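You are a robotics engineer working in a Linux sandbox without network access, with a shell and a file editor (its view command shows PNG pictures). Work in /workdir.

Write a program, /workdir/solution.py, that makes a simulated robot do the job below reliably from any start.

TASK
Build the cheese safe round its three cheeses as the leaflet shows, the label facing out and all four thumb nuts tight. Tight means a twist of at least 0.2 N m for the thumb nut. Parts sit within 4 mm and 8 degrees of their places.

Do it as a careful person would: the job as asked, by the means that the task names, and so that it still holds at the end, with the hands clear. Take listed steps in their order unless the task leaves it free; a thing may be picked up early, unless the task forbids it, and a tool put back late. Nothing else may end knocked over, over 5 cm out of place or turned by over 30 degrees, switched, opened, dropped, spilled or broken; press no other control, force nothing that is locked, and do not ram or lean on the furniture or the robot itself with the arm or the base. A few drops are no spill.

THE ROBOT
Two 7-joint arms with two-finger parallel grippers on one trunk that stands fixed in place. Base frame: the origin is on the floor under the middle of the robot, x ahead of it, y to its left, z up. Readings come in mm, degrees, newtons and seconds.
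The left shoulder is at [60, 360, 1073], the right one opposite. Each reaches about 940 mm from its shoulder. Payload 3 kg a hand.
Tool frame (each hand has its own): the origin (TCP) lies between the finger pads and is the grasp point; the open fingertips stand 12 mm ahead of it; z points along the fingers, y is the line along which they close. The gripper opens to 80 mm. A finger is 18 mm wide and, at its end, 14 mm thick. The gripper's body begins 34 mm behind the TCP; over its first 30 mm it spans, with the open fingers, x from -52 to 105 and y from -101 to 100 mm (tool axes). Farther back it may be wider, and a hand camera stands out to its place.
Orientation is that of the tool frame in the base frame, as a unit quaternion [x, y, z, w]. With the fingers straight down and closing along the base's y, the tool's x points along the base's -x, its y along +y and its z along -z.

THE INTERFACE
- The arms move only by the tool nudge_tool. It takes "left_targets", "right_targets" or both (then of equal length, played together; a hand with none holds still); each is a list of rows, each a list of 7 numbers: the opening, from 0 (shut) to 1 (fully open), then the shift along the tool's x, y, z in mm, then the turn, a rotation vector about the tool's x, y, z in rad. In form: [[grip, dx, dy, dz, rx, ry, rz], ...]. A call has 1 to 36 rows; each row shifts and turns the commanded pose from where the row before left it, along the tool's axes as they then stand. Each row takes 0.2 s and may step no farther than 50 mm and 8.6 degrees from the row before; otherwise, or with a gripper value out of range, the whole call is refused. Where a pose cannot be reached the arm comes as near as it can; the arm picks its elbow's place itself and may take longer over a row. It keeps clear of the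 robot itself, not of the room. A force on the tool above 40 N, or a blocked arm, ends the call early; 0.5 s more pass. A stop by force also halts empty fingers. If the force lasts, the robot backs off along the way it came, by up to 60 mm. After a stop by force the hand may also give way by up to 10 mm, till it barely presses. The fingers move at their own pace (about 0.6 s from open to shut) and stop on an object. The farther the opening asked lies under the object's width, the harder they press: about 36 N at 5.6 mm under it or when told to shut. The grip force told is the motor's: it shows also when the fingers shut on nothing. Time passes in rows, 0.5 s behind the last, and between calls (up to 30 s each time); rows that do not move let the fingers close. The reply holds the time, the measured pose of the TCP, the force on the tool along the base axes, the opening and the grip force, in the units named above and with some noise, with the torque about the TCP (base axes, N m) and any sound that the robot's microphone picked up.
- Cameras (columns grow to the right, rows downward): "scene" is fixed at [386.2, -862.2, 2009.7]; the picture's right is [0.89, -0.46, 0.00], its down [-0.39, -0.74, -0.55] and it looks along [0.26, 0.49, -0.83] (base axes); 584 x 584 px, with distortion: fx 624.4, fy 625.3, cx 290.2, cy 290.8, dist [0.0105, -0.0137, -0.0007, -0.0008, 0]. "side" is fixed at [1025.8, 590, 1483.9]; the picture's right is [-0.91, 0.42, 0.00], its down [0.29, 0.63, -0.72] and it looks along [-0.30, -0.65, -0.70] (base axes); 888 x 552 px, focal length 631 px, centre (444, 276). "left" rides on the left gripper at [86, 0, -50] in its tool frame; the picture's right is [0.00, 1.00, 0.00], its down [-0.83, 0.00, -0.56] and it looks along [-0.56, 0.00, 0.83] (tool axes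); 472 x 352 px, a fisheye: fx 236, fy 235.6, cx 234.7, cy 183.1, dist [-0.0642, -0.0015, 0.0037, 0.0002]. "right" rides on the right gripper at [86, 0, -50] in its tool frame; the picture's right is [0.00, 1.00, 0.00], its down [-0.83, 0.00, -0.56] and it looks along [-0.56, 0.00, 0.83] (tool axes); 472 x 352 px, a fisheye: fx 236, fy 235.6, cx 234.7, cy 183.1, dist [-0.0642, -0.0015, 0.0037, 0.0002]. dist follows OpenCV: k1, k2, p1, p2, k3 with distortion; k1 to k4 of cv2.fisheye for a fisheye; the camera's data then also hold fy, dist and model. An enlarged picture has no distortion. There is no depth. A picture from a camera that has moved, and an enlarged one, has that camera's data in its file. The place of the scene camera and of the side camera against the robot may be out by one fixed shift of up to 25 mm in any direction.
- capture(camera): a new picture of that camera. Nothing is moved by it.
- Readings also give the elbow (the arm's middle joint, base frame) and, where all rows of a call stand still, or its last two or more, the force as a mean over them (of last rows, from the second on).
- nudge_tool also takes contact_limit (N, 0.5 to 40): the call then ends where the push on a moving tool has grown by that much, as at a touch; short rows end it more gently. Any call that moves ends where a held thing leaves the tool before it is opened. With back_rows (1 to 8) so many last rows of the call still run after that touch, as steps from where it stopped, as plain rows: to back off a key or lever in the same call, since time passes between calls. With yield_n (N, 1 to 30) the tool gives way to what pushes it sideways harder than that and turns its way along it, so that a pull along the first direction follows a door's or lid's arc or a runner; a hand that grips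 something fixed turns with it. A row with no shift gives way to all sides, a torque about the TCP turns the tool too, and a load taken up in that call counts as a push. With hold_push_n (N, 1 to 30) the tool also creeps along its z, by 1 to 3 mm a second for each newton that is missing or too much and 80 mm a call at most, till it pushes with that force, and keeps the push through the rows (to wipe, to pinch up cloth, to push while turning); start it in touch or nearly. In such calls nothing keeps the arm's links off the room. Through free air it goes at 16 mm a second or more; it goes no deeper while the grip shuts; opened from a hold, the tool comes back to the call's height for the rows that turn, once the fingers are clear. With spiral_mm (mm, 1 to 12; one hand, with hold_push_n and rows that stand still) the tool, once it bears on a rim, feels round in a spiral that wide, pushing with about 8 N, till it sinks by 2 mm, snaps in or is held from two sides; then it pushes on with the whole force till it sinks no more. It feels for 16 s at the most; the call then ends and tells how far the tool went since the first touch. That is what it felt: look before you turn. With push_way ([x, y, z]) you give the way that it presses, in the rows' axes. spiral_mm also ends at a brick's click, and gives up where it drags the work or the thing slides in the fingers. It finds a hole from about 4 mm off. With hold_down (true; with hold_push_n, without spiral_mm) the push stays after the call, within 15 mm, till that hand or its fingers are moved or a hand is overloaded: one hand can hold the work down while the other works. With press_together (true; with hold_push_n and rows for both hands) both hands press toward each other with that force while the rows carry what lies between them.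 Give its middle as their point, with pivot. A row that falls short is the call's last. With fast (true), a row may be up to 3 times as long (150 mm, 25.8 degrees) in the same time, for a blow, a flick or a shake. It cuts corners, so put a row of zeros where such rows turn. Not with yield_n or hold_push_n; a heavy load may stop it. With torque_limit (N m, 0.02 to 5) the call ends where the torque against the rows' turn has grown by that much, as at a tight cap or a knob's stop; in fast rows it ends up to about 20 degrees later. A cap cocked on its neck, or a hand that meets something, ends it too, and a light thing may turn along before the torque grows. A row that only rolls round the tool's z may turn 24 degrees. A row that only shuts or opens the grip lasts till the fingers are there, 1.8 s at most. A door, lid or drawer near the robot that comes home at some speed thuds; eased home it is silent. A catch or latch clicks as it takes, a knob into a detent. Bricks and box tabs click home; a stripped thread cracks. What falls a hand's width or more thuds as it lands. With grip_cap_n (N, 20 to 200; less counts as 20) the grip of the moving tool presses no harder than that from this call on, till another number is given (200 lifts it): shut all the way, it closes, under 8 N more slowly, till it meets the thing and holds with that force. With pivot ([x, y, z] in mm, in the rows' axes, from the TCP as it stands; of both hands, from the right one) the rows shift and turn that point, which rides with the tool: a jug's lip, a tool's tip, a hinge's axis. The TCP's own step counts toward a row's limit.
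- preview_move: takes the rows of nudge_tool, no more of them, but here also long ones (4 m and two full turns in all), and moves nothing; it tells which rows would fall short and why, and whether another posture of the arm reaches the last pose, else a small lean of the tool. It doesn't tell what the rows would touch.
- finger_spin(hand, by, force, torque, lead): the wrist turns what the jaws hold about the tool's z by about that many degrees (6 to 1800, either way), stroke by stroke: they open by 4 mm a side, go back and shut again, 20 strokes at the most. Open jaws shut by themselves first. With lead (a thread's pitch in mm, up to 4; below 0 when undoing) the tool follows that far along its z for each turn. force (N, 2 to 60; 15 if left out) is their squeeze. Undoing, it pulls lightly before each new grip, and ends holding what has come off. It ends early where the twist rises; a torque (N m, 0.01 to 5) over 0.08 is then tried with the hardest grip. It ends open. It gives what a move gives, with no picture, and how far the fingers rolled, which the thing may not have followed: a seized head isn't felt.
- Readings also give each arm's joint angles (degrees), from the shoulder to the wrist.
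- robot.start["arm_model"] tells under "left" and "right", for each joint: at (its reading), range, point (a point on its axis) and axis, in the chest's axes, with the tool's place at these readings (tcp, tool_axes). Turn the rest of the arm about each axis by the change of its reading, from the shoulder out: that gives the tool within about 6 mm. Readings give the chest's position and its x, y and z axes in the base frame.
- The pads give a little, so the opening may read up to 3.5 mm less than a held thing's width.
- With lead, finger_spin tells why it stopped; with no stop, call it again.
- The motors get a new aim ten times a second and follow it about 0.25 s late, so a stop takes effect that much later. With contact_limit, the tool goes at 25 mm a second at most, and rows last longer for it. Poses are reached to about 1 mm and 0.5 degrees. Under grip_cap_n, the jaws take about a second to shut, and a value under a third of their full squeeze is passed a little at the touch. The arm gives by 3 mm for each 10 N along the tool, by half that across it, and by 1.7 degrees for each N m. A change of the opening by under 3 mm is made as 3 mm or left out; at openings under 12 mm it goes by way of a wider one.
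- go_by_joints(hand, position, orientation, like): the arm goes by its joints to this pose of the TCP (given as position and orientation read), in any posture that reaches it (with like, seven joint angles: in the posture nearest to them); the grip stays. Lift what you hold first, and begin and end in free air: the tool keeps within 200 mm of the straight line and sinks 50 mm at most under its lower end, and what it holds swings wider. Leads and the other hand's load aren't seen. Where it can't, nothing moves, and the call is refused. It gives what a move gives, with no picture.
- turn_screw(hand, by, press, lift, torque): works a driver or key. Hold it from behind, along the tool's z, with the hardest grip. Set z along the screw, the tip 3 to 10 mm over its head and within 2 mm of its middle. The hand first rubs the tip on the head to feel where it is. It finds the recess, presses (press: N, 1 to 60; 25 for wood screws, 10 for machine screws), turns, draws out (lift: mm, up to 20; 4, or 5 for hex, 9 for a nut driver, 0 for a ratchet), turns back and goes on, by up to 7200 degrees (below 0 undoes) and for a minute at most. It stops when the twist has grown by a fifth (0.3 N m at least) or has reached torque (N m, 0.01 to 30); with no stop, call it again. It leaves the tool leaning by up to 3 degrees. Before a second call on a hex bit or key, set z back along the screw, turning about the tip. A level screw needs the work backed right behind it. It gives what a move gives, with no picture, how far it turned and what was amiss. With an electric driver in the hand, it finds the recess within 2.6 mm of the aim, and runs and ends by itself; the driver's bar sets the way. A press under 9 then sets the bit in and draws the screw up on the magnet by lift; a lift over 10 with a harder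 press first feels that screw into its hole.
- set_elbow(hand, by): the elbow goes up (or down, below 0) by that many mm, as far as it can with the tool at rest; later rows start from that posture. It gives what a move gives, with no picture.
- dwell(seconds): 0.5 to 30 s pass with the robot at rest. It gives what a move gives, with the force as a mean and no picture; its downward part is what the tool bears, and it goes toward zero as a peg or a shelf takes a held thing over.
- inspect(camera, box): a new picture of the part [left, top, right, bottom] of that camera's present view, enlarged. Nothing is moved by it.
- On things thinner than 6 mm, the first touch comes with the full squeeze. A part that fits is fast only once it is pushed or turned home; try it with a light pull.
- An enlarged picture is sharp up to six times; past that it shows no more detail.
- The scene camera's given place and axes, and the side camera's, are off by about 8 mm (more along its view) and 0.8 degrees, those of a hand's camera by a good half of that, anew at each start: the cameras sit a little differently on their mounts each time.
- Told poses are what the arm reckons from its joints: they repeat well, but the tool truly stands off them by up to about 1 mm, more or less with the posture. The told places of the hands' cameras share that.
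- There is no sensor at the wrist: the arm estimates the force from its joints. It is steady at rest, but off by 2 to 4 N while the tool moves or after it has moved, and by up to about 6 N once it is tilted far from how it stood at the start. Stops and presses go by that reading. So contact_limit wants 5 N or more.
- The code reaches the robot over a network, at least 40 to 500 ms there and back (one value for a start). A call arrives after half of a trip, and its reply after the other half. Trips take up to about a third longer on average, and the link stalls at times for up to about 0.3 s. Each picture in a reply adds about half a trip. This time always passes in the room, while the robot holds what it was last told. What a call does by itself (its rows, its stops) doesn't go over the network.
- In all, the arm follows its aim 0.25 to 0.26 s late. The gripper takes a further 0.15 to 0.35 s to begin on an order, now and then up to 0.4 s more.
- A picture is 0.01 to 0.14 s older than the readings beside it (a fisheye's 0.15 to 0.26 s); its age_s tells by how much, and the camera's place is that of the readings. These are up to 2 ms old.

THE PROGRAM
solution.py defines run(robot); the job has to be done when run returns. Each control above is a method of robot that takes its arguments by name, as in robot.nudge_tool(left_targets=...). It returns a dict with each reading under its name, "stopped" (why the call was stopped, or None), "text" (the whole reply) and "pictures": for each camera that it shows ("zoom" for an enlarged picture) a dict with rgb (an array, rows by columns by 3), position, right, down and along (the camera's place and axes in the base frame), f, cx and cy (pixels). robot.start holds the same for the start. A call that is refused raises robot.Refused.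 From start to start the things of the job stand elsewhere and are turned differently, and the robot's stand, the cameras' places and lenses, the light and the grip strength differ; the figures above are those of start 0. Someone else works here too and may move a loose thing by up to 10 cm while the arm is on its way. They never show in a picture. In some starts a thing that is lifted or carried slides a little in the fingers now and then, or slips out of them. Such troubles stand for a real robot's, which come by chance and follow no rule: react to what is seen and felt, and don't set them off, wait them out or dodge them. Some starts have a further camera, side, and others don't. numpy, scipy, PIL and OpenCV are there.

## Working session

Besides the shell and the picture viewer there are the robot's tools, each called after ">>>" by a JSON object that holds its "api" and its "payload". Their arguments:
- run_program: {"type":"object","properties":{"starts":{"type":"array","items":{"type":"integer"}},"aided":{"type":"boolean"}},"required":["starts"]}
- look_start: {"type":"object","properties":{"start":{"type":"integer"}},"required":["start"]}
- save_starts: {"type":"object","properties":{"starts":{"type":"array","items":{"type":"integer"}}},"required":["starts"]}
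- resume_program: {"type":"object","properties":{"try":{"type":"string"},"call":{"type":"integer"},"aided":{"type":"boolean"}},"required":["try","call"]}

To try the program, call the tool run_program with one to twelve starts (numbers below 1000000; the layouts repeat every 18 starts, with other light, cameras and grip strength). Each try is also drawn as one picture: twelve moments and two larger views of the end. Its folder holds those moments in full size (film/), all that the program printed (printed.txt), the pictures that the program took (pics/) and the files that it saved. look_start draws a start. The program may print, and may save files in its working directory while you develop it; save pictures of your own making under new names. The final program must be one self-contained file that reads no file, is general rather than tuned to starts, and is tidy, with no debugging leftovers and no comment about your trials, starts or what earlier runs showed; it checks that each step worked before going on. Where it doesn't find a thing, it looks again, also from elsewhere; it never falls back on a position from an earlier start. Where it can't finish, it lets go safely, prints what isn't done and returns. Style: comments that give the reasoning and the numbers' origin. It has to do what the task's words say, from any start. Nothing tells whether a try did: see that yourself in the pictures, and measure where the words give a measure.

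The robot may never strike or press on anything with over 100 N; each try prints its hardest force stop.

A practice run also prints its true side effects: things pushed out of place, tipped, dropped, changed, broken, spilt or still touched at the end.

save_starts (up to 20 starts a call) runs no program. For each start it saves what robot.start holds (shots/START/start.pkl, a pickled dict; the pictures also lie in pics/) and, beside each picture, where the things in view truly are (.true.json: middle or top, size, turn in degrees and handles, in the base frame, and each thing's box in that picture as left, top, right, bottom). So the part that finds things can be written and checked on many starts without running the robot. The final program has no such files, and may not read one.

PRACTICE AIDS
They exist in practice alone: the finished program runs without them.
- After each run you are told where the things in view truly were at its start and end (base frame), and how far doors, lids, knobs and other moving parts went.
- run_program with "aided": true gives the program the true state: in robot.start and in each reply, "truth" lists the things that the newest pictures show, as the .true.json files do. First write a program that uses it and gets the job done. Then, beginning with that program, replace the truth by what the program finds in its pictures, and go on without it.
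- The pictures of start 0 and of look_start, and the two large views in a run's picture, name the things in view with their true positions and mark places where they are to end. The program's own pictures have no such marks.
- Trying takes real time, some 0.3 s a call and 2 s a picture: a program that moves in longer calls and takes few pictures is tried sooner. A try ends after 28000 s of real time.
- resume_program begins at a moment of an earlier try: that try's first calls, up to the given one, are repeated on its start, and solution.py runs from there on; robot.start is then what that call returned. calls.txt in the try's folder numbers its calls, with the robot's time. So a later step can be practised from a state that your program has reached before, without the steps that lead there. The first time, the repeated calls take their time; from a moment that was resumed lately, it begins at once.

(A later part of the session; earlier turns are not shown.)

View /tmp/a.png

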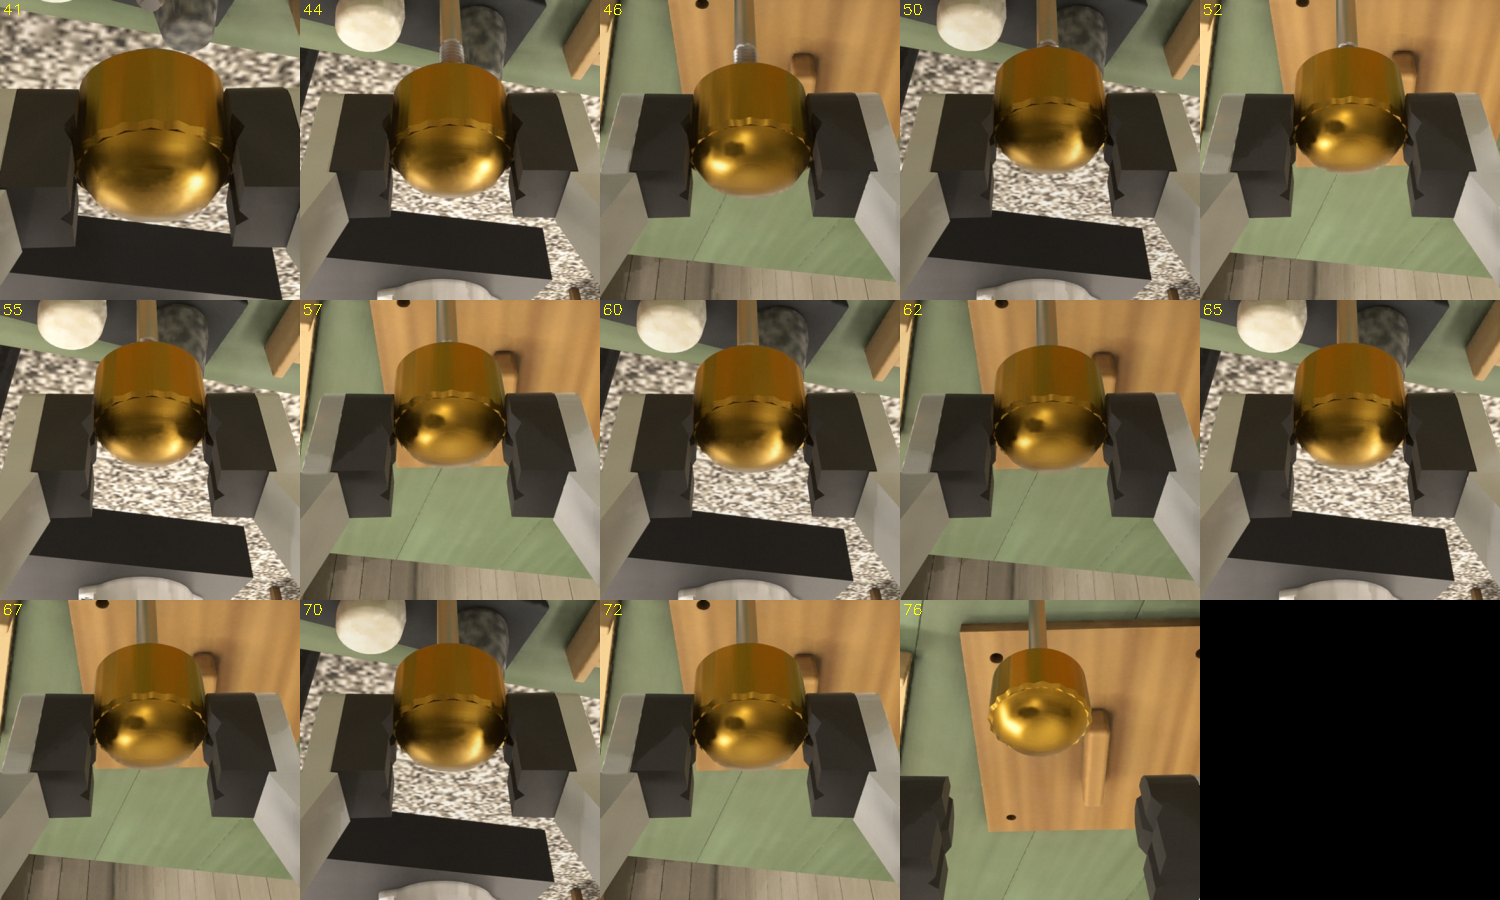

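```bash
cd /workdir
for s in 0 1 3 5 11; do for i in 3 8 9 10 11; do echo -n "S$s/$i: stops $(dev/lg 012_start$s $i $((i+1)) | grep -c STOP) "; done; echo; done; for s in 0 1 3 5 11; do grep "fit base" runs/012_start$s/log.txt | tail -n +22 | awk '{print $1,$6,$0}' | sed 's/ .*sup/ sup/; s/d \[.*\] at//; s/  */ /g' | head -0; done; for s in 3 11; do dev/lg 012_start$s 4 16 | grep -E "=====|fit base|fit post.* 75[0-9]\.|hold post" | cut -c1-120; done
```

```text
S0/3: stops 0 S0/8: stops 14 S0/9: stops 0 S0/10: stops 21 S0/11: stops 0 
S1/3: stops 0 S1/8: stops 3 S1/9: stops 2 S1/10: stops 0 S1/11: stops 2 
S3/3: stops 0 S3/8: stops 1 S3/9: stops 1 S3/10: stops 0 S3/11: stops 0 
S5/3: stops 0 S5/8: stops 2 S5/9: stops 1 S5/10: stops 0 S5/11: stops 1 
S11/3: stops 1 S11/8: stops 1 S11/9: stops 2 S11/10: stops 3 S11/11: stops 0 
[57 91] ===== 4 slide the base to the work place
[67 108] fit base sup 0.84 d [-2.04 2.16 -0.09 -0.06 -0.13 -0.99] at [ 670.85 -455.9 739.91 -91.92 0.14]
[67 108] ===== 5 goat cheese
[76 122] fit base sup 0.93 d [ 0.33 -0.38 0.03 -0. -0.1 -0.08] at [ 670.46 -456.21 739.94 -92.01 0.1 ]
[81 128] ===== 6 ashed cheese
[90 142] fit base sup 0.82 d [-0.17 0.07 0.25 -0.01 -0.01 0.04] at [ 670.53 -456.05 740.19 -91.97 0.02]
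[95 149] ===== 7 washed cheese
[104 164] fit base sup 0.86 d [ 0.22 0.14 0.03 -0.01 0.01 0.14] at [ 670.67 -456.27 740.22 -91.82 0.01]
[109 170] ===== 8 post 1
[118 191] hold post sup 0.98 d(tool) [-0.05 0.19 0.33 0.19 0.18 -0.07] at [ 0.27 -0.22 125.03 0.19 0.36 -0.07]
[119 191] fit base sup 0.83 d [-0.32 0.46 -0.03 -0.05 -0.01 -0.09] at [ 671.13 -455.96 740.2 -91.92 0.05]
[122 194] hold post sup 0.98 d(tool) [-0. 0.03 -0. 0.02 0.04 -0.08] at [ 0.34 -0.24 125.02 0.21 0.39 -0.15]
[127 205] hold post sup 0.97 d(tool) [ 0.03 0. -0.11 0.01 0.02 0. ] at [ 0.35 -0.24 124.92 0.2 0.38 -0.06]
[130 208] hold post sup 0.93 d(tool) [-0. -0.05 -0.01 -0.04 0. 0. ] at [ 0.35 -0.22 124.91 0.17 0.38 -0.06]
[133 211] fit post sup 0.97 d [-0.17 0.32 -0.76 0.11 -0.05 -0.29] at [ 737.6 -553.41 753.39 87.8 0.12]
[133 211] ===== 9 post 2
[141 229] hold post sup 1.00 d(tool) [ 0.2 0.35 -0.32 0.51 0.32 0.19] at [ 1.14 -0.76 124.51 0.51 0.36 0.19]
[142 229] fit base sup 0.86 d [ 0.15 -0.88 0.03 -0.01 -0.07 0.11] at [ 670.25 -456.08 740.23 -91.81 0.07]
[145 233] hold post sup 0.99 d(tool) [ 0.02 -0.03 -0.01 0.01 -0.02 0.07] at [ 1.11 -0.81 124.51 0.52 0.34 0.25]
[150 243] hold post sup 0.97 d(tool) [ 0.34 -0.05 -0.2 -0.11 0.15 0.05] at [ 1.8 -0.58 124.31 0.4 0.51 0.23]
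[153 246] hold post sup 0.97 d(tool) [-0.01 -0.01 -0.03 -0.02 0.15 0.09] at [ 2.12 -0.54 124.27 0.38 0.66 0.32]
[156 250] fit post sup 0.99 d [-0.6 -0.31 -0.3 0.13 0.13 -0.08] at [ 743.82 -363.02 753.8 178.11 0.18]
[156 250] ===== 10 post 3
[164 261] hold post sup 0.91 d(tool) [-0.42 0.23 0.35 0.04 0.16 -0.07] at [ -0.16 0.14 125.03 0.06 -0. 89.94]
[177 282] hold post sup 0.97 d(tool) [-0.22 0.41 -0.21 0.69 0.25 -0.04] at [ 0.54 -1.09 124.38 0.32 0.77 -90.04]
[178 282] fit base sup 0.89 d [ 0.76 0.78 0.12 -0.05 -0.01 -0.07] at [ 671.01 -456.86 740.35 -91.87 0.05]
[181 286] hold post sup 0.97 d(tool) [-0.01 0.05 -0.01 0.08 0.07 0.07] at [ 0.67 -1.22 124.37 0.33 0.88 -89.97]
[185 296] hold post sup 0.94 d(tool) [-0.02 0.07 -0.04 0. 0.16 -0. ] at [ 0.88 -1.03 124.34 0.19 0.9 -90.05]
[188 298] fit post sup 0.99 d [-0.63 2.08 -1.07 0.4 -0.02 -0.13] at [ 597.39 -547.42 753.35 -2. 0.4 ]
[188 298] ===== 11 post 4
[196 311] hold post sup 0.88 d(tool) [-0.01 0.12 0.09 0.02 0.32 -0.06] at [ 0.89 0.08 125.05 0.02 0.32 -0.06]
[209 333] hold post sup 0.98 d(tool) [-0.26 0.29 0.07 0.2 0.25 0.12] at [ 0.4 -0.15 124.86 0.17 -0.14 90.13]
[210 333] fit base sup 0.95 d [-0.29 -0.6 0.11 -0.1 0.03 -0.01] at [ 670.42 -456.56 740.46 -91.88 0.1 ]
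[213 336] hold post sup 0.95 d(tool) [-0.01 0.05 0. 0.07 0.03 0.11] at [ 0.47 -0.24 124.86 0.25 -0.17 90.24]
[217 346] hold post sup 0.93 d(tool) [ 0.04 0.07 0.02 0.19 -0.88 0.05] at [ -1.48 -0.49 124.87 -0.37 -0.98 90.18]
[220 349] fit post sup 0.94 d [-0.34 -1.61 -0.57 -0.28 0.08 -0.56] at [ 602. -358.93 754.05 -92.45 0.29]
[220 349] ===== 12 long panel
[239 385] fit base sup 0.78 d [-0.42 0.68 0. 0.03 0. -0.04] at [ 671.11 -456.16 740.46 -91.92 0.03]
[241 385] fit post sup 1.00 d [ 1.29 -0.17 -0.04 0.01 -0.02 0.51] at [ 743.59 -363.06 754.46 178.51 0.02]
[241 385] fit post sup 0.79 d [ 0.98 0.67 -0.12 0.02 -0.02 -1.2 ] at [ 736.92 -552.61 754.37 86.59 0.03]
[251 403] ===== 13 short panel
[270 439] fit base sup 0.75 d [ 0.54 -0.04 0.67 -0.04 -0.03 -0.09] at [ 671.05 -456.71 741.13 -92.02 0.05]
[272 439] fit post sup 0.90 d [-0.01 -1.43 -0.11 -0.01 0. 1.79] at [ 738.15 -553.36 754.91 88.28 0.01]
[272 439] fit post sup 0.78 d [ 0.96 -1.61 -0.11 0. -0.01 0.19] at [ 598.11 -548.72 755.13 -1.96 0.01]
[282 458] ===== 14 short panel
[301 492] fit base sup 0.80 d [-0.29 -1.28 0.14 -0.05 -0.04 0.17] at [ 669.79 -456.37 741.27 -91.85 0.06]
[304 494] fit base sup 0.80 d [-0.18 -0.2 -0.13 -0.1 -0.06 -0.11] at [ 669.59 -456.19 741.14 -91.96 0.12]
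[306 494] fit post sup 0.98 d [-0.31 0.11 -0.03 0.01 -0. -0.85] at [ 742.45 -363.23 754.85 177.63 0.01]
[306 494] fit post sup 0.78 d [-0.2 1.96 -0.1 -0. -0.01 0.75] at [ 603.28 -358.34 755.06 -91.77 0.01]
[327 529] fit base sup 0.77 d [ 0.17 0.44 0.12 -0.04 -0.04 0.08] at [ 670.03 -456.37 741.26 -91.88 0.06]
[329 529] fit post sup 0.98 d [ 0.25 0.15 -0.04 0. 0. -0.48] at [ 742.49 -363.45 755.04 177.23 0. ]
[329 529] fit post sup 0.80 d [-0.08 -0.12 -0.12 -0. 0. 0.18] at [ 603.44 -358.54 755.03 -91.51 0. ]
[344 556] fit base sup 0.76 d [-0.05 -0.54 -0.24 -0.08 -0.06 -0.01] at [ 669.49 -456.31 741.03 -91.89 0.1 ]
[346 556] fit post sup 0.98 d [-0.18 -0.29 -0.04 0. 0. 0.23] at [ 742.17 -363.11 754.68 177.45 0. ]
[346 556] fit post sup 0.78 d [-0.07 0.25 -0.07 -0.02 -0.01 0.18] at [ 603.18 -358.4 754.74 -91.34 0.02]
[53 64] ===== 4 slide the base to the work place
[63 79] fit base sup 0.89 d [-0.75 2.16 0.17 0.03 -0.1 -0.76] at [ 677.56 -443.33 740.17 -94.98 0.1 ]
[63 79] ===== 5 goat cheese
[72 92] fit base sup 0.98 d [-0.65 0.2 -0.23 0.02 -0.11 -0.12] at [ 677.81 -442.7 739.94 -95.1 0.11]
[77 96] ===== 6 ashed cheese
[86 109] fit base sup 0.79 d [-0.24 0.06 0.08 0. -0.02 0.04] at [ 677.89 -442.47 740.02 -95.06 0.02]
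[89 110] fit base sup 0.92 d [-0.16 0.01 -0.25 -0.01 -0.01 0.04] at [ 677.92 -442.3 739.77 -95.02 0.01]
[92 112] fit base sup 0.93 d [ 0.1 -0.04 0.34 -0. -0.05 -0.03] at [ 677.87 -442.4 740.11 -95.04 0.05]
[97 117] ===== 7 washed cheese
[106 130] fit base sup 0.92 d [ 0.15 -0.08 -0.21 0.04 -0.05 0.07] at [ 677.78 -442.54 739.9 -94.98 0.06]
[111 134] ===== 8 post 1
[119 152] hold post sup 1.00 d(tool) [-0.42 0.12 -0.69 0.01 -0.02 -0.07] at [ -1.02 0.1 124.5 0.01 -0.1 -0.07]
[120 152] fit base sup 0.86 d [ 0.44 1.17 -0.2 0.11 -0.08 -0.57] at [ 678.91 -443.08 739.7 -95.55 0.13]
[123 155] hold post sup 0.99 d(tool) [-0.03 0.01 -0.01 0.02 0.09 -0.05] at [ -0.86 0.07 124.49 0.03 -0.02 -0.12]
[128 164] hold post sup 0.96 d(tool) [-0.37 -0. 0.05 -0.02 0.2 -0.05] at [ -0.95 0.14 124.55 -0.01 0.1 -0.12]
[131 166] hold post sup 0.95 d(tool) [-0.02 0.03 -0.01 0.01 -0.14 -0.09] at [ -1.27 0.14 124.54 0.01 -0.04 -0.21]
[134 168] fit post sup 0.99 d [ 0.09 -1.09 -0.33 -0.14 0.03 0.6 ] at [ 740.46 -544.4 753.63 85.05 0.14]
[134 168] ===== 9 post 2
[142 183] hold post sup 0.98 d(tool) [-0.35 0.2 -0.56 0.11 -0.08 -0.16] at [ 0.11 -0.04 124.32 0.08 -0.09 89.84]
[143 183] fit base sup 0.77 d [-0.22 -0.67 0.17 0.03 -0.09 0.59] at [ 678.27 -442.8 739.87 -94.96 0.09]
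[146 186] hold post sup 0.98 d(tool) [-0.01 0.03 0.02 -0.03 -0.01 -0.05] at [ 0.07 0.06 124.34 0.05 -0.07 89.79]
[151 195] hold post sup 0.98 d(tool) [-0.14 0.06 -0.05 -0.26 0.09 -0.13] at [ 0.17 0.58 124.27 -0.05 0.18 89.72]
[155 198] hold post sup 0.97 d(tool) [-0.09 -0.03 -0.16 0.02 0.04 -0.15] at [ 0.17 0.51 124.1 0. 0.2 89.56]
[158 201] hold post sup 0.98 d(tool) [-0.01 0.03 -0.02 0.04 -0.18 -0.11] at [ -0.22 0.46 124.09 -0.11 0.03 89.45]
[161 203] fit post sup 0.99 d [-0.4 -1.34 -0.52 -0.21 0.1 -0.17] at [ 756.72 -352.88 753.25 174.88 0.24]
[161 203] ===== 10 post 3
[169 216] hold post sup 0.98 d(tool) [-0.2 -0.55 0.09 -0.81 0.37 0.06] at [ 1.8 1.23 125.5 -0.91 -0.37 -89.95]
[174 221] fit post sup 1.00 d [ 1.11 0.71 -0.4 0. 0.07 -0.4 ] at [ 759.11 -0.97 739.6 -165.4 0.07]
[176 225] fit post sup 0.94 d [-1.48 -2.23 0.25 0. 0.15 1.13] at [ 759.97 1.56 739.85 -164.27 0.15]
[182 237] hold post sup 0.95 d(tool) [-0.17 0.22 -0.08 0.17 0.25 -0.07] at [ 0.03 -0.15 124.67 0.39 0.13 89.94]
[183 237] fit base sup 0.87 d [ 0.09 -0.34 -0.11 0.01 -0.02 -0.1 ] at [ 677.92 -442.86 739.76 -95.06 0.03]
[186 240] hold post sup 0.97 d(tool) [-0.01 0.01 -0.01 0.02 -0.11 -0.06] at [ -0.22 -0.19 124.66 0.32 0.02 89.88]
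[191 250] hold post sup 0.98 d(tool) [-0.04 -0.11 -0.3 0.06 0.01 -0.12] at [ 0.01 -0.39 124.37 0.45 0.09 89.82]
[195 253] hold post sup 0.98 d(tool) [-0.17 0.01 0.14 0.08 0.06 -0.14] at [ -0.02 -0.54 124.51 0.56 0.08 89.68]
[199 256] hold post sup 0.97 d(tool) [ 0.01 0.04 -0.16 -0.08 0.04 -0.07] at [ 0.07 -0.34 124.35 0.53 0.17 89.61]
[202 258] hold post sup 0.97 d(tool) [ 0.01 0.05 0.01 0.08 -0.24 -0.15] at [ -0.45 -0.47 124.36 0.4 -0.09 89.45]
[205 261] fit post sup 0.98 d [-0.23 -0.2 -0.53 0.23 -0.18 -0.05] at [ 599.58 -531.5 753.25 -5.11 0.29]
[205 261] ===== 11 post 4
[213 272] hold post sup 0.90 d(tool) [-0.34 -0.41 0.2 -0.26 0.31 0. ] at [ 1.08 0.15 125.24 0.18 0.59 90.01]
[226 291] hold post sup 0.98 d(tool) [-0.68 0.22 -1.25 0.05 -0.28 0.04] at [ -0.45 0.1 124.37 -0.03 0.11 -89.96]
[227 291] fit base sup 0.81 d [-0.26 0.02 0.11 -0.08 0.05 0.02] at [ 677.96 -442.61 739.86 -95.04 0.09]
[230 294] hold post sup 0.98 d(tool) [-0.04 0.02 0. -0. 0.09 0.03] at [ -0.29 0.13 124.38 -0.1 0.18 -89.94]
[234 303] hold post sup 0.92 d(tool) [-0.02 0.01 -0.02 0.08 -0.02 0.04] at [ -0.51 -0.05 124.35 0.04 0.16 -89.93]
[237 305] fit post sup 0.94 d [ 0.21 0.39 -1.07 0.13 -0.04 -0.11] at [ 616.97 -342.08 752.98 -95.15 0.13]
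[237 305] ===== 12 long panel
[256 334] fit base sup 0.77 d [ 0.54 0.11 0.28 -0.02 -0.08 -0.13] at [ 678.02 -443.16 740.14 -95.16 0.09]
[258 334] fit post sup 0.89 d [ 1.15 1. -0.19 0.04 -0.01 -2. ] at [ 739.38 -542.84 754.07 83.43 0.04]
[258 334] fit post sup 1.00 d [ 0.48 0.89 -0.07 0. 0.01 -0.15] at [ 756.25 -354.36 753.91 174.52 0.01]
[268 349] ===== 13 short panel
[287 380] fit base sup 0.74 d [ 0.36 -0.22 0.1 -0.02 -0.06 0.1 ] at [ 677.77 -443.49 740.24 -95.06 0.06]
[289 380] fit post sup 0.77 d [ 0.07 1.99 -0.11 0.02 -0.04 -2.52] at [ 599.67 -530.14 754.25 -7.63 0.04]
[289 380] fit post sup 0.90 d [-1.08 -0.94 -0.11 -0.01 0.03 1.83] at [ 740.12 -544.25 754. 85.37 0.03]
[307 403] ===== 14 short panel
[326 432] fit base sup 0.87 d [-0.98 0.17 0.1 0. 0.01 0.12] at [ 678.03 -442.54 740.33 -94.94 0.01]
[328 432] fit post sup 0.74 d [-0.11 -0.4 -0.08 0.04 0.01 0.44] at [ 616.45 -341.96 754.26 -94.62 0.04]
[328 432] fit post sup 0.99 d [-0.76 1.35 -0.02 0.02 -0.01 0.63] at [ 756.53 -354.87 754.26 175.38 0.02]
[338 447] ===== 15 labelled panel
[357 478] fit base sup 0.79 d [ 0.5 0.26 -0.12 0.03 -0.03 -0.14] at [ 678.24 -443.06 740.21 -95.08 0.05]
[359 478] fit post sup 0.89 d [ 0.42 -1.2 -0.17 0.01 -0.07 0.49] at [ 615.68 -342.64 753.87 -94.27 0.07]
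[359 478] fit post sup 0.98 d [-0.05 -1.7 -0.04 -0. -0.05 0.87] at [ 599.82 -531.36 754.07 -6.78 0.05]
```

```bash
cd /workdir; wc dev/*.py
```

```text
   135    783   6580 dev/arms.py
   330   1720  14995 dev/bench.py
    16     59    944 dev/build.py
   489   2803  24325 dev/builder.py
    51    171   2664 dev/devtools.py
    30     39   1366 dev/e1.py
    42     70   2020 dev/e2.py
    15     23    598 dev/e3.py
    28     74   2463 dev/e4.py
    20     68   1462 dev/e5.py
    70    259   3879 dev/fake.py
   181   1125   9310 dev/finder.py
    76    214   1976 dev/geo.py
    56    182   3166 dev/lib0.py
     9     48    524 dev/load.py
     9     45    661 dev/m1.py
    23     93   1516 dev/m2.py
    33    105   2519 dev/m3.py
    17     39    882 dev/m4.py
    17     51   1021 dev/m5.py
    65    156   4134 dev/meas.py
    13     39    640 dev/mont.py
    23     75   1166 dev/rec.py
   209   1300   9793 dev/shapes.py
     6     17    270 dev/t1.py
    12     65    760 dev/t2.py
     6     18    349 dev/t3.py
    18     49   1202 dev/t4.py
    19     59   1166 dev/t5.py
    17     52   1181 dev/t6.py
    12     43    668 dev/t7.py
    26    119   1538 dev/v1.py
    31    133   1995 dev/v2.py
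    39    160   2205 dev/v3.py
    25    103   1480 dev/v4.py
    13     64    975 dev/v5.py
   312   1944  15483 dev/vision.py
    73    251   3722 dev/wrapdev.py
     6     16    178 dev/x1.py
    52    119   3123 dev/x2.py
  2624  12753 134899 total
```

```bash
cd /workdir/dev; cat geo.py shapes.py
```

```text
from functools import partial

import cv2
import numpy as np
from scipy.sparse import coo_matrix
from scipy.sparse.csgraph import dijkstra
from scipy.spatial import cKDTree
from scipy.spatial.transform import Rotation

# ----------------------------------------------------------------------------
# Poses: 4 x 4 matrices in the base frame, mm
# ----------------------------------------------------------------------------

UP = np.array([0.0, 0.0, 1.0])


def frame(position=(0, 0, 0), axes=np.eye(3)):
    pose = np.eye(4)
    pose[:3, :3], pose[:3, 3] = axes, position
    return pose


def turn(axis, degrees):
    return frame(axes=Rotation.from_euler(axis, degrees, degrees=True).as_matrix())


def shift(x=0.0, y=0.0, z=0.0):
    return frame((x, y, z))


def placed(x, y, z, yaw):
    return shift(x, y, z) @ turn("z", yaw)


def from_step(step):
    """The pose of a small step: three shifts, then a rotation vector."""
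    return frame(step[:3], Rotation.from_rotvec(step[3:]).as_matrix())


def to_step(pose):
    return np.r_[pose[:3, 3], Rotation.from_matrix(pose[:3, :3]).as_rotvec()]


def inverse(pose):
    return frame(-pose[:3, :3].T @ pose[:3, 3], pose[:3, :3].T)


def apply(pose, points):
    return np.asarray(points, float) @ pose[:3, :3].T + pose[:3, 3]


def wrap(degrees):
    return (degrees + 180.0) % 360.0 - 180.0


def yaw_of(pose):
    return float(np.degrees(np.arctan2(pose[1, 0], pose[0, 0])))


def tilt_of(pose):
    return float(np.degrees(np.arccos(np.clip(pose[2, 2], -1, 1))))


def gap(a, b):
    """Distance (mm) and angle (degrees) between two poses."""
    step = to_step(inverse(a) @ b)
    return float(np.linalg.norm(step[:3])), float(np.degrees(np.linalg.norm(step[3:])))


def between(a, b, share):
    return a @ from_step(share * to_step(inverse(a) @ b))


def corners(low, high):
    return np.array([[x, y, z] for x in (low[0], high[0]) for y in (low[1], high[1])
                     for z in (low[2], high[2])], float)


# ----------------------------------------------------------------------------
# The parts. Sizes are measured from enlarged pictures; each part's origin is
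# the middle of its underside.
# ----------------------------------------------------------------------------

TABLE = 740.0                       # height of the table top
TABLE_AREA = ((550, -750), (990, 550))   # its usable part; the leaflet stands behind
FLOOR, DECK, ROD_TOP = 14.0, 20.0, 166.0  # base: recess and sockets, top face, rod tips
RODS = [(95, 70), (-95, 70), (95, -70), (-95, -70)]
POST_HEIGHT, PANEL_HEIGHT, SLAT_TOP = 130.0, 123.0, 10.8
EAVES = FLOOR + POST_HEIGHT         # the roof lies on the posts
SLATE_TOP, STAND_FLOOR = 8.0, 8.0   # what the cheeses and the panels stand on at first


def outline(points, z):
    return [((*a, z), (*b, z)) for a, b in zip(points, points[1:] + points[:1])]


def rectangle(half_x, half_y, z, at=(0, 0)):
    return outline([(at[0] + sx * half_x, at[1] + sy * half_y)
                    for sx, sy in ((-1, -1), (1, -1), (1, 1), (-1, 1))], z)


def circle(radius, z, at=(0, 0)):
    angles = np.arange(16) * np.pi / 8
    return outline([(at[0] + radius * np.cos(a), at[1] + radius * np.sin(a)) for a in angles], z)


def block(half_x, half_y, low, high, at=(0, 0)):
    return (at[0] - half_x, at[1] - half_y, low), (at[0] + half_x, at[1] + half_y, high)


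def uprights(points, low, high):
    return [((*p, low), (*p, high)) for p in points]


def block_edges(half_x, half_y, low, high, at=(0, 0)):
    foot = rectangle(half_x, half_y, low, at)
    return foot + rectangle(half_x, half_y, high, at) + uprights([a[:2] for a, _ in foot], low, high)


def along_edges(edges, spacing):
    """Points on the edges, with the edges' directions there."""
    points, directions = [np.zeros((0, 3))], [np.zeros((0, 3))]
    for a, b in np.array(edges, float):
        length = np.linalg.norm(b - a)
        count = max(1, round(length / spacing))
        points.append(a + np.outer((np.arange(count) + 0.5) / count, b - a))
        directions.append(np.tile((b - a) / length, (count, 1)))
    return np.vstack(points), np.vstack(directions)


def lattice(low, high, spacing):
    ticks = [np.linspace(a, b, int(np.ceil((b - a) / spacing)) + 1) for a, b in zip(low, high)]
    return np.stack(np.meshgrid(*ticks, indexing="ij"), -1).reshape(-1, len(ticks))


def skin_of(boxes, spacing=7.0):
    """Points on the faces of boxes; they stand for them in clearance checks."""
    points = []
    for low, high in boxes:
        inner = lattice(low, high, spacing)
        points.append(inner[(np.isclose(inner, low) | np.isclose(inner, high)).any(1)])
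    return np.vstack(points)


class Shape:
    """Boxes hide things and are in the way, edges are what a picture shows.
    Rounds are turned bodies (x, y, [(radius, z), ...]), seen by their outline.
    `face_edges` lie on a thin part's faces and run together when it is seen edge-on.
    `top` is the height of the face seen from above, `bore` the radius kept
    clear of its dark middle, `period` the turn after which it looks the same."""

    def __init__(self, boxes=(), edges=(), rounds=(), face_edges=(), spacing=5.0,
                 top=None, colour=None, bore=0.0, period=180):
        self.boxes = np.array(boxes, float).reshape(-1, 2, 3)
        self.points, self.directions = along_edges(edges, spacing)
        self.on_faces = along_edges(face_edges, spacing)
        self.spacing, self.top, self.colour, self.bore, self.period = spacing, top, colour, bore, period
        angles = np.arange(40) * np.pi / 20
        self.rounds = [np.array([(x + r * np.cos(a), y + r * np.sin(a), z)
                                 for r, z in profile for a in angles]) for x, y, profile in rounds]
        around = [(body.min(0), body.max(0)) for body in self.rounds]
        self.bulk = np.array(list(self.boxes) + around)
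        self.low, self.high = self.bulk[:, 0].min(0), self.bulk[:, 1].max(0)
        self.skin = skin_of(self.bulk)

    def seen_from(self, eye):
        """Edge points and directions for an eye at this place of the shape's frame."""
        points, directions = [self.points], [self.directions]
        if abs(eye[1]) > 25:
            points.append(self.on_faces[0])
            directions.append(self.on_faces[1])
        for body in self.rounds:
            rays = body - eye
            ahead = rays.mean(0) / np.linalg.norm(rays.mean(0))
            across = np.linalg.svd(ahead[None])[2][1:]
            flat = rays @ across.T / np.maximum(rays @ ahead, 1.0)[:, None]
            rim = body[cv2.convexHull((1000 * flat).astype(np.float32), returnPoints=False)[:, 0]]
            more = along_edges(list(zip(rim, np.roll(rim, -1, 0))), self.spacing)
            points.append(more[0])
            directions.append(more[1])
        return np.vstack(points), np.vstack(directions)


class RodEnd(Shape):
    """Only the two flanks count: the rings of a rod's tip and of its hole are too easily mixed up."""

    def seen_from(self, eye):
        points, directions = super().seen_from(eye)
        flanks = np.abs(directions[:, 2]) > 0.9
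        return points[flanks], directions[flanks]


def base_shape():
    """A board's foot is lost in its shadow, so only the top's edges count."""
    edges = rectangle(118, 93, DECK) + rectangle(87.25, 46.35, DECK)
    for rod in RODS:
        edges += rectangle(13.9, 13.9, DECK, rod)
    rods = [(*rod, [(2.7, FLOOR), (2.8, ROD_TOP - 1), (2, ROD_TOP)]) for rod in RODS]
    return Shape([block(118, 93, 0, DECK)], edges, rods, top=DECK, colour="wood")


def rack_shape():
    boxes = [block(78, 45, 0, SLAT_TOP)]
    edges = [((-76, y, SLAT_TOP), (76, y, SLAT_TOP))
             for slat in range(6) for y in (15.4 * slat - 45, 15.4 * slat - 32)]
    for end in (-82, 82):
        boxes.append(block(4, 45, 0, 28, (end, 0)))
        edges += block_edges(3.85, 44.85, 0, 27.7, (end, 0))    # the bars' edges are eased
    return Shape(boxes, edges, top=SLAT_TOP, colour="pale wood")


def post_shape():
    """The grooves, 8 wide and 6 deep, lie in the +x and +y faces."""
    section = [(-13, -13), (13, -13), (13, -4), (7, -4), (7, 4), (13, 4),
               (13, 13), (4, 13), (4, 7), (-4, 7), (-4, 13), (-13, 13)]
    edges = outline(section, POST_HEIGHT) + circle(4.05, POST_HEIGHT) + outline(section, 0)
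    edges += uprights([p for p in section if 13 in np.abs(p)], 0, POST_HEIGHT)
    pieces = [(-13, -13, 7, 7), (7, -13, 13, -4), (-13, 7, -4, 13), (4, 4, 13, 13)]
    boxes = [((a, b, 0), (c, d, POST_HEIGHT)) for a, b, c, d in pieces]
    return Shape(boxes, edges, spacing=2.5, top=POST_HEIGHT, colour="wood", bore=6.0, period=360)


def panel_shape(half, colour):
    """A frame 6 thick with rails of 14 and stiles of 20; the gauze hides nothing."""
    boxes = [block(half, 3, 0, 14), block(half, 3, 109, PANEL_HEIGHT),
             block(10, 3, 14, 109, (10 - half, 0)), block(10, 3, 14, 109, (half - 10, 0))]
    # Edge-on, as in the hand, only the corners and the top rail's joint tell where it is: more points there.
    marks = [((x, y - 0.25, z), (x, y + 0.25, z))
             for x in (-half, half) for z in (0, 109, PANEL_HEIGHT) for y in np.linspace(-1.8, 1.8, 7)]
    return Shape(boxes, block_edges(half, 3, 0, PANEL_HEIGHT) + marks, face_edges=block_edges(half - 20, 3, 14, 109),
                 spacing=4.0, top=PANEL_HEIGHT, colour=colour)


def roof_shape():
    edges = rectangle(118, 93, 10)
    for rod in RODS:
        edges += circle(4.0, 10, rod)
    return Shape([block(118, 93, 0, 10), block(45, 8, 10, 34)], edges, top=10.0, colour="wood")


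def turned_shape(profile, top, colour):
    return Shape(rounds=[(0, 0, profile)], spacing=2.0, top=top, colour=colour)


SHAPES = {
    "base": base_shape(),
    "rack": rack_shape(),
    "post": post_shape(),
    "roof": roof_shape(),
    "long panel": panel_shape(87, "cream"),
    "short panel": panel_shape(62, "cream"),
    "labelled panel": panel_shape(87, "blue"),
    "nut": turned_shape([(11.7, 0), (12.3, 0.6), (12.3, 12.8), (10.4, 15.2), (6, 17.3), (1, 18)], 13.0, "brass"),
    "goat cheese": turned_shape([(18.5, 0), (21.3, 3), (22.4, 10), (22.4, 18), (21, 27), (18, 30.5)], 20.0, "white"),
    "washed cheese": turned_shape([(19, 0), (21.3, 3), (22, 10), (22, 24), (21, 33), (18, 36)], 22.0, "orange"),
    "ashed cheese": turned_shape([(20, 0), (22, 3), (21.5, 8), (13.5, 44), (10, 47.5)], 22.0, "grey"),
    "slate": Shape([block(115, 35, 0, SLATE_TOP)], rectangle(115, 35, SLATE_TOP), top=SLATE_TOP, colour="dark"),
    "stand": Shape([block(53, 34, 0, 32)]),     # the piece of the stand under one panel
    "rod end": RodEnd(rounds=[(0, 0, [(2.95, -9), (2.95, -2)])], spacing=0.5),
}


class Part:
    """A thing with its pose: in the base frame, or in the tool frame of the hand that holds it."""

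    def __init__(self, kind, pose, hand=None, shape=None):
        self.kind, self.pose, self.hand = kind, pose, hand
        self.shape = shape or SHAPES[kind]
        self.seat = None        # its pose on the base, once it is built in

    @property
    def place(self):
        return self.pose[:3, 3]


def hand_boxes(opening):
    """The gripper in its tool frame: fingertips, fingers, body, wrist, a box
    on its back, and the camera on its stalk."""
    boxes = [block(24, 102, -48, -34), block(35, 104, -160, -48), block(46, 46, -250, -95),
             ((-52, -17, -100), (-24, 17, -40)), ((24, -6, -105), (85, 6, -56)), ((74, -13, -80), (110, 13, -39))]
    for side in (-1, 1):
        boxes.append(block(9, 7, -6, 12, (0, side * (opening / 2 + 7))))
        boxes.append(block(10.5, 10, -20, -6, (0, side * (opening / 2 + 11))))
        boxes.append(block(10.5, 13, -34, -20, (0, side * (opening / 2 + 14))))
    return np.array(boxes, float)
```

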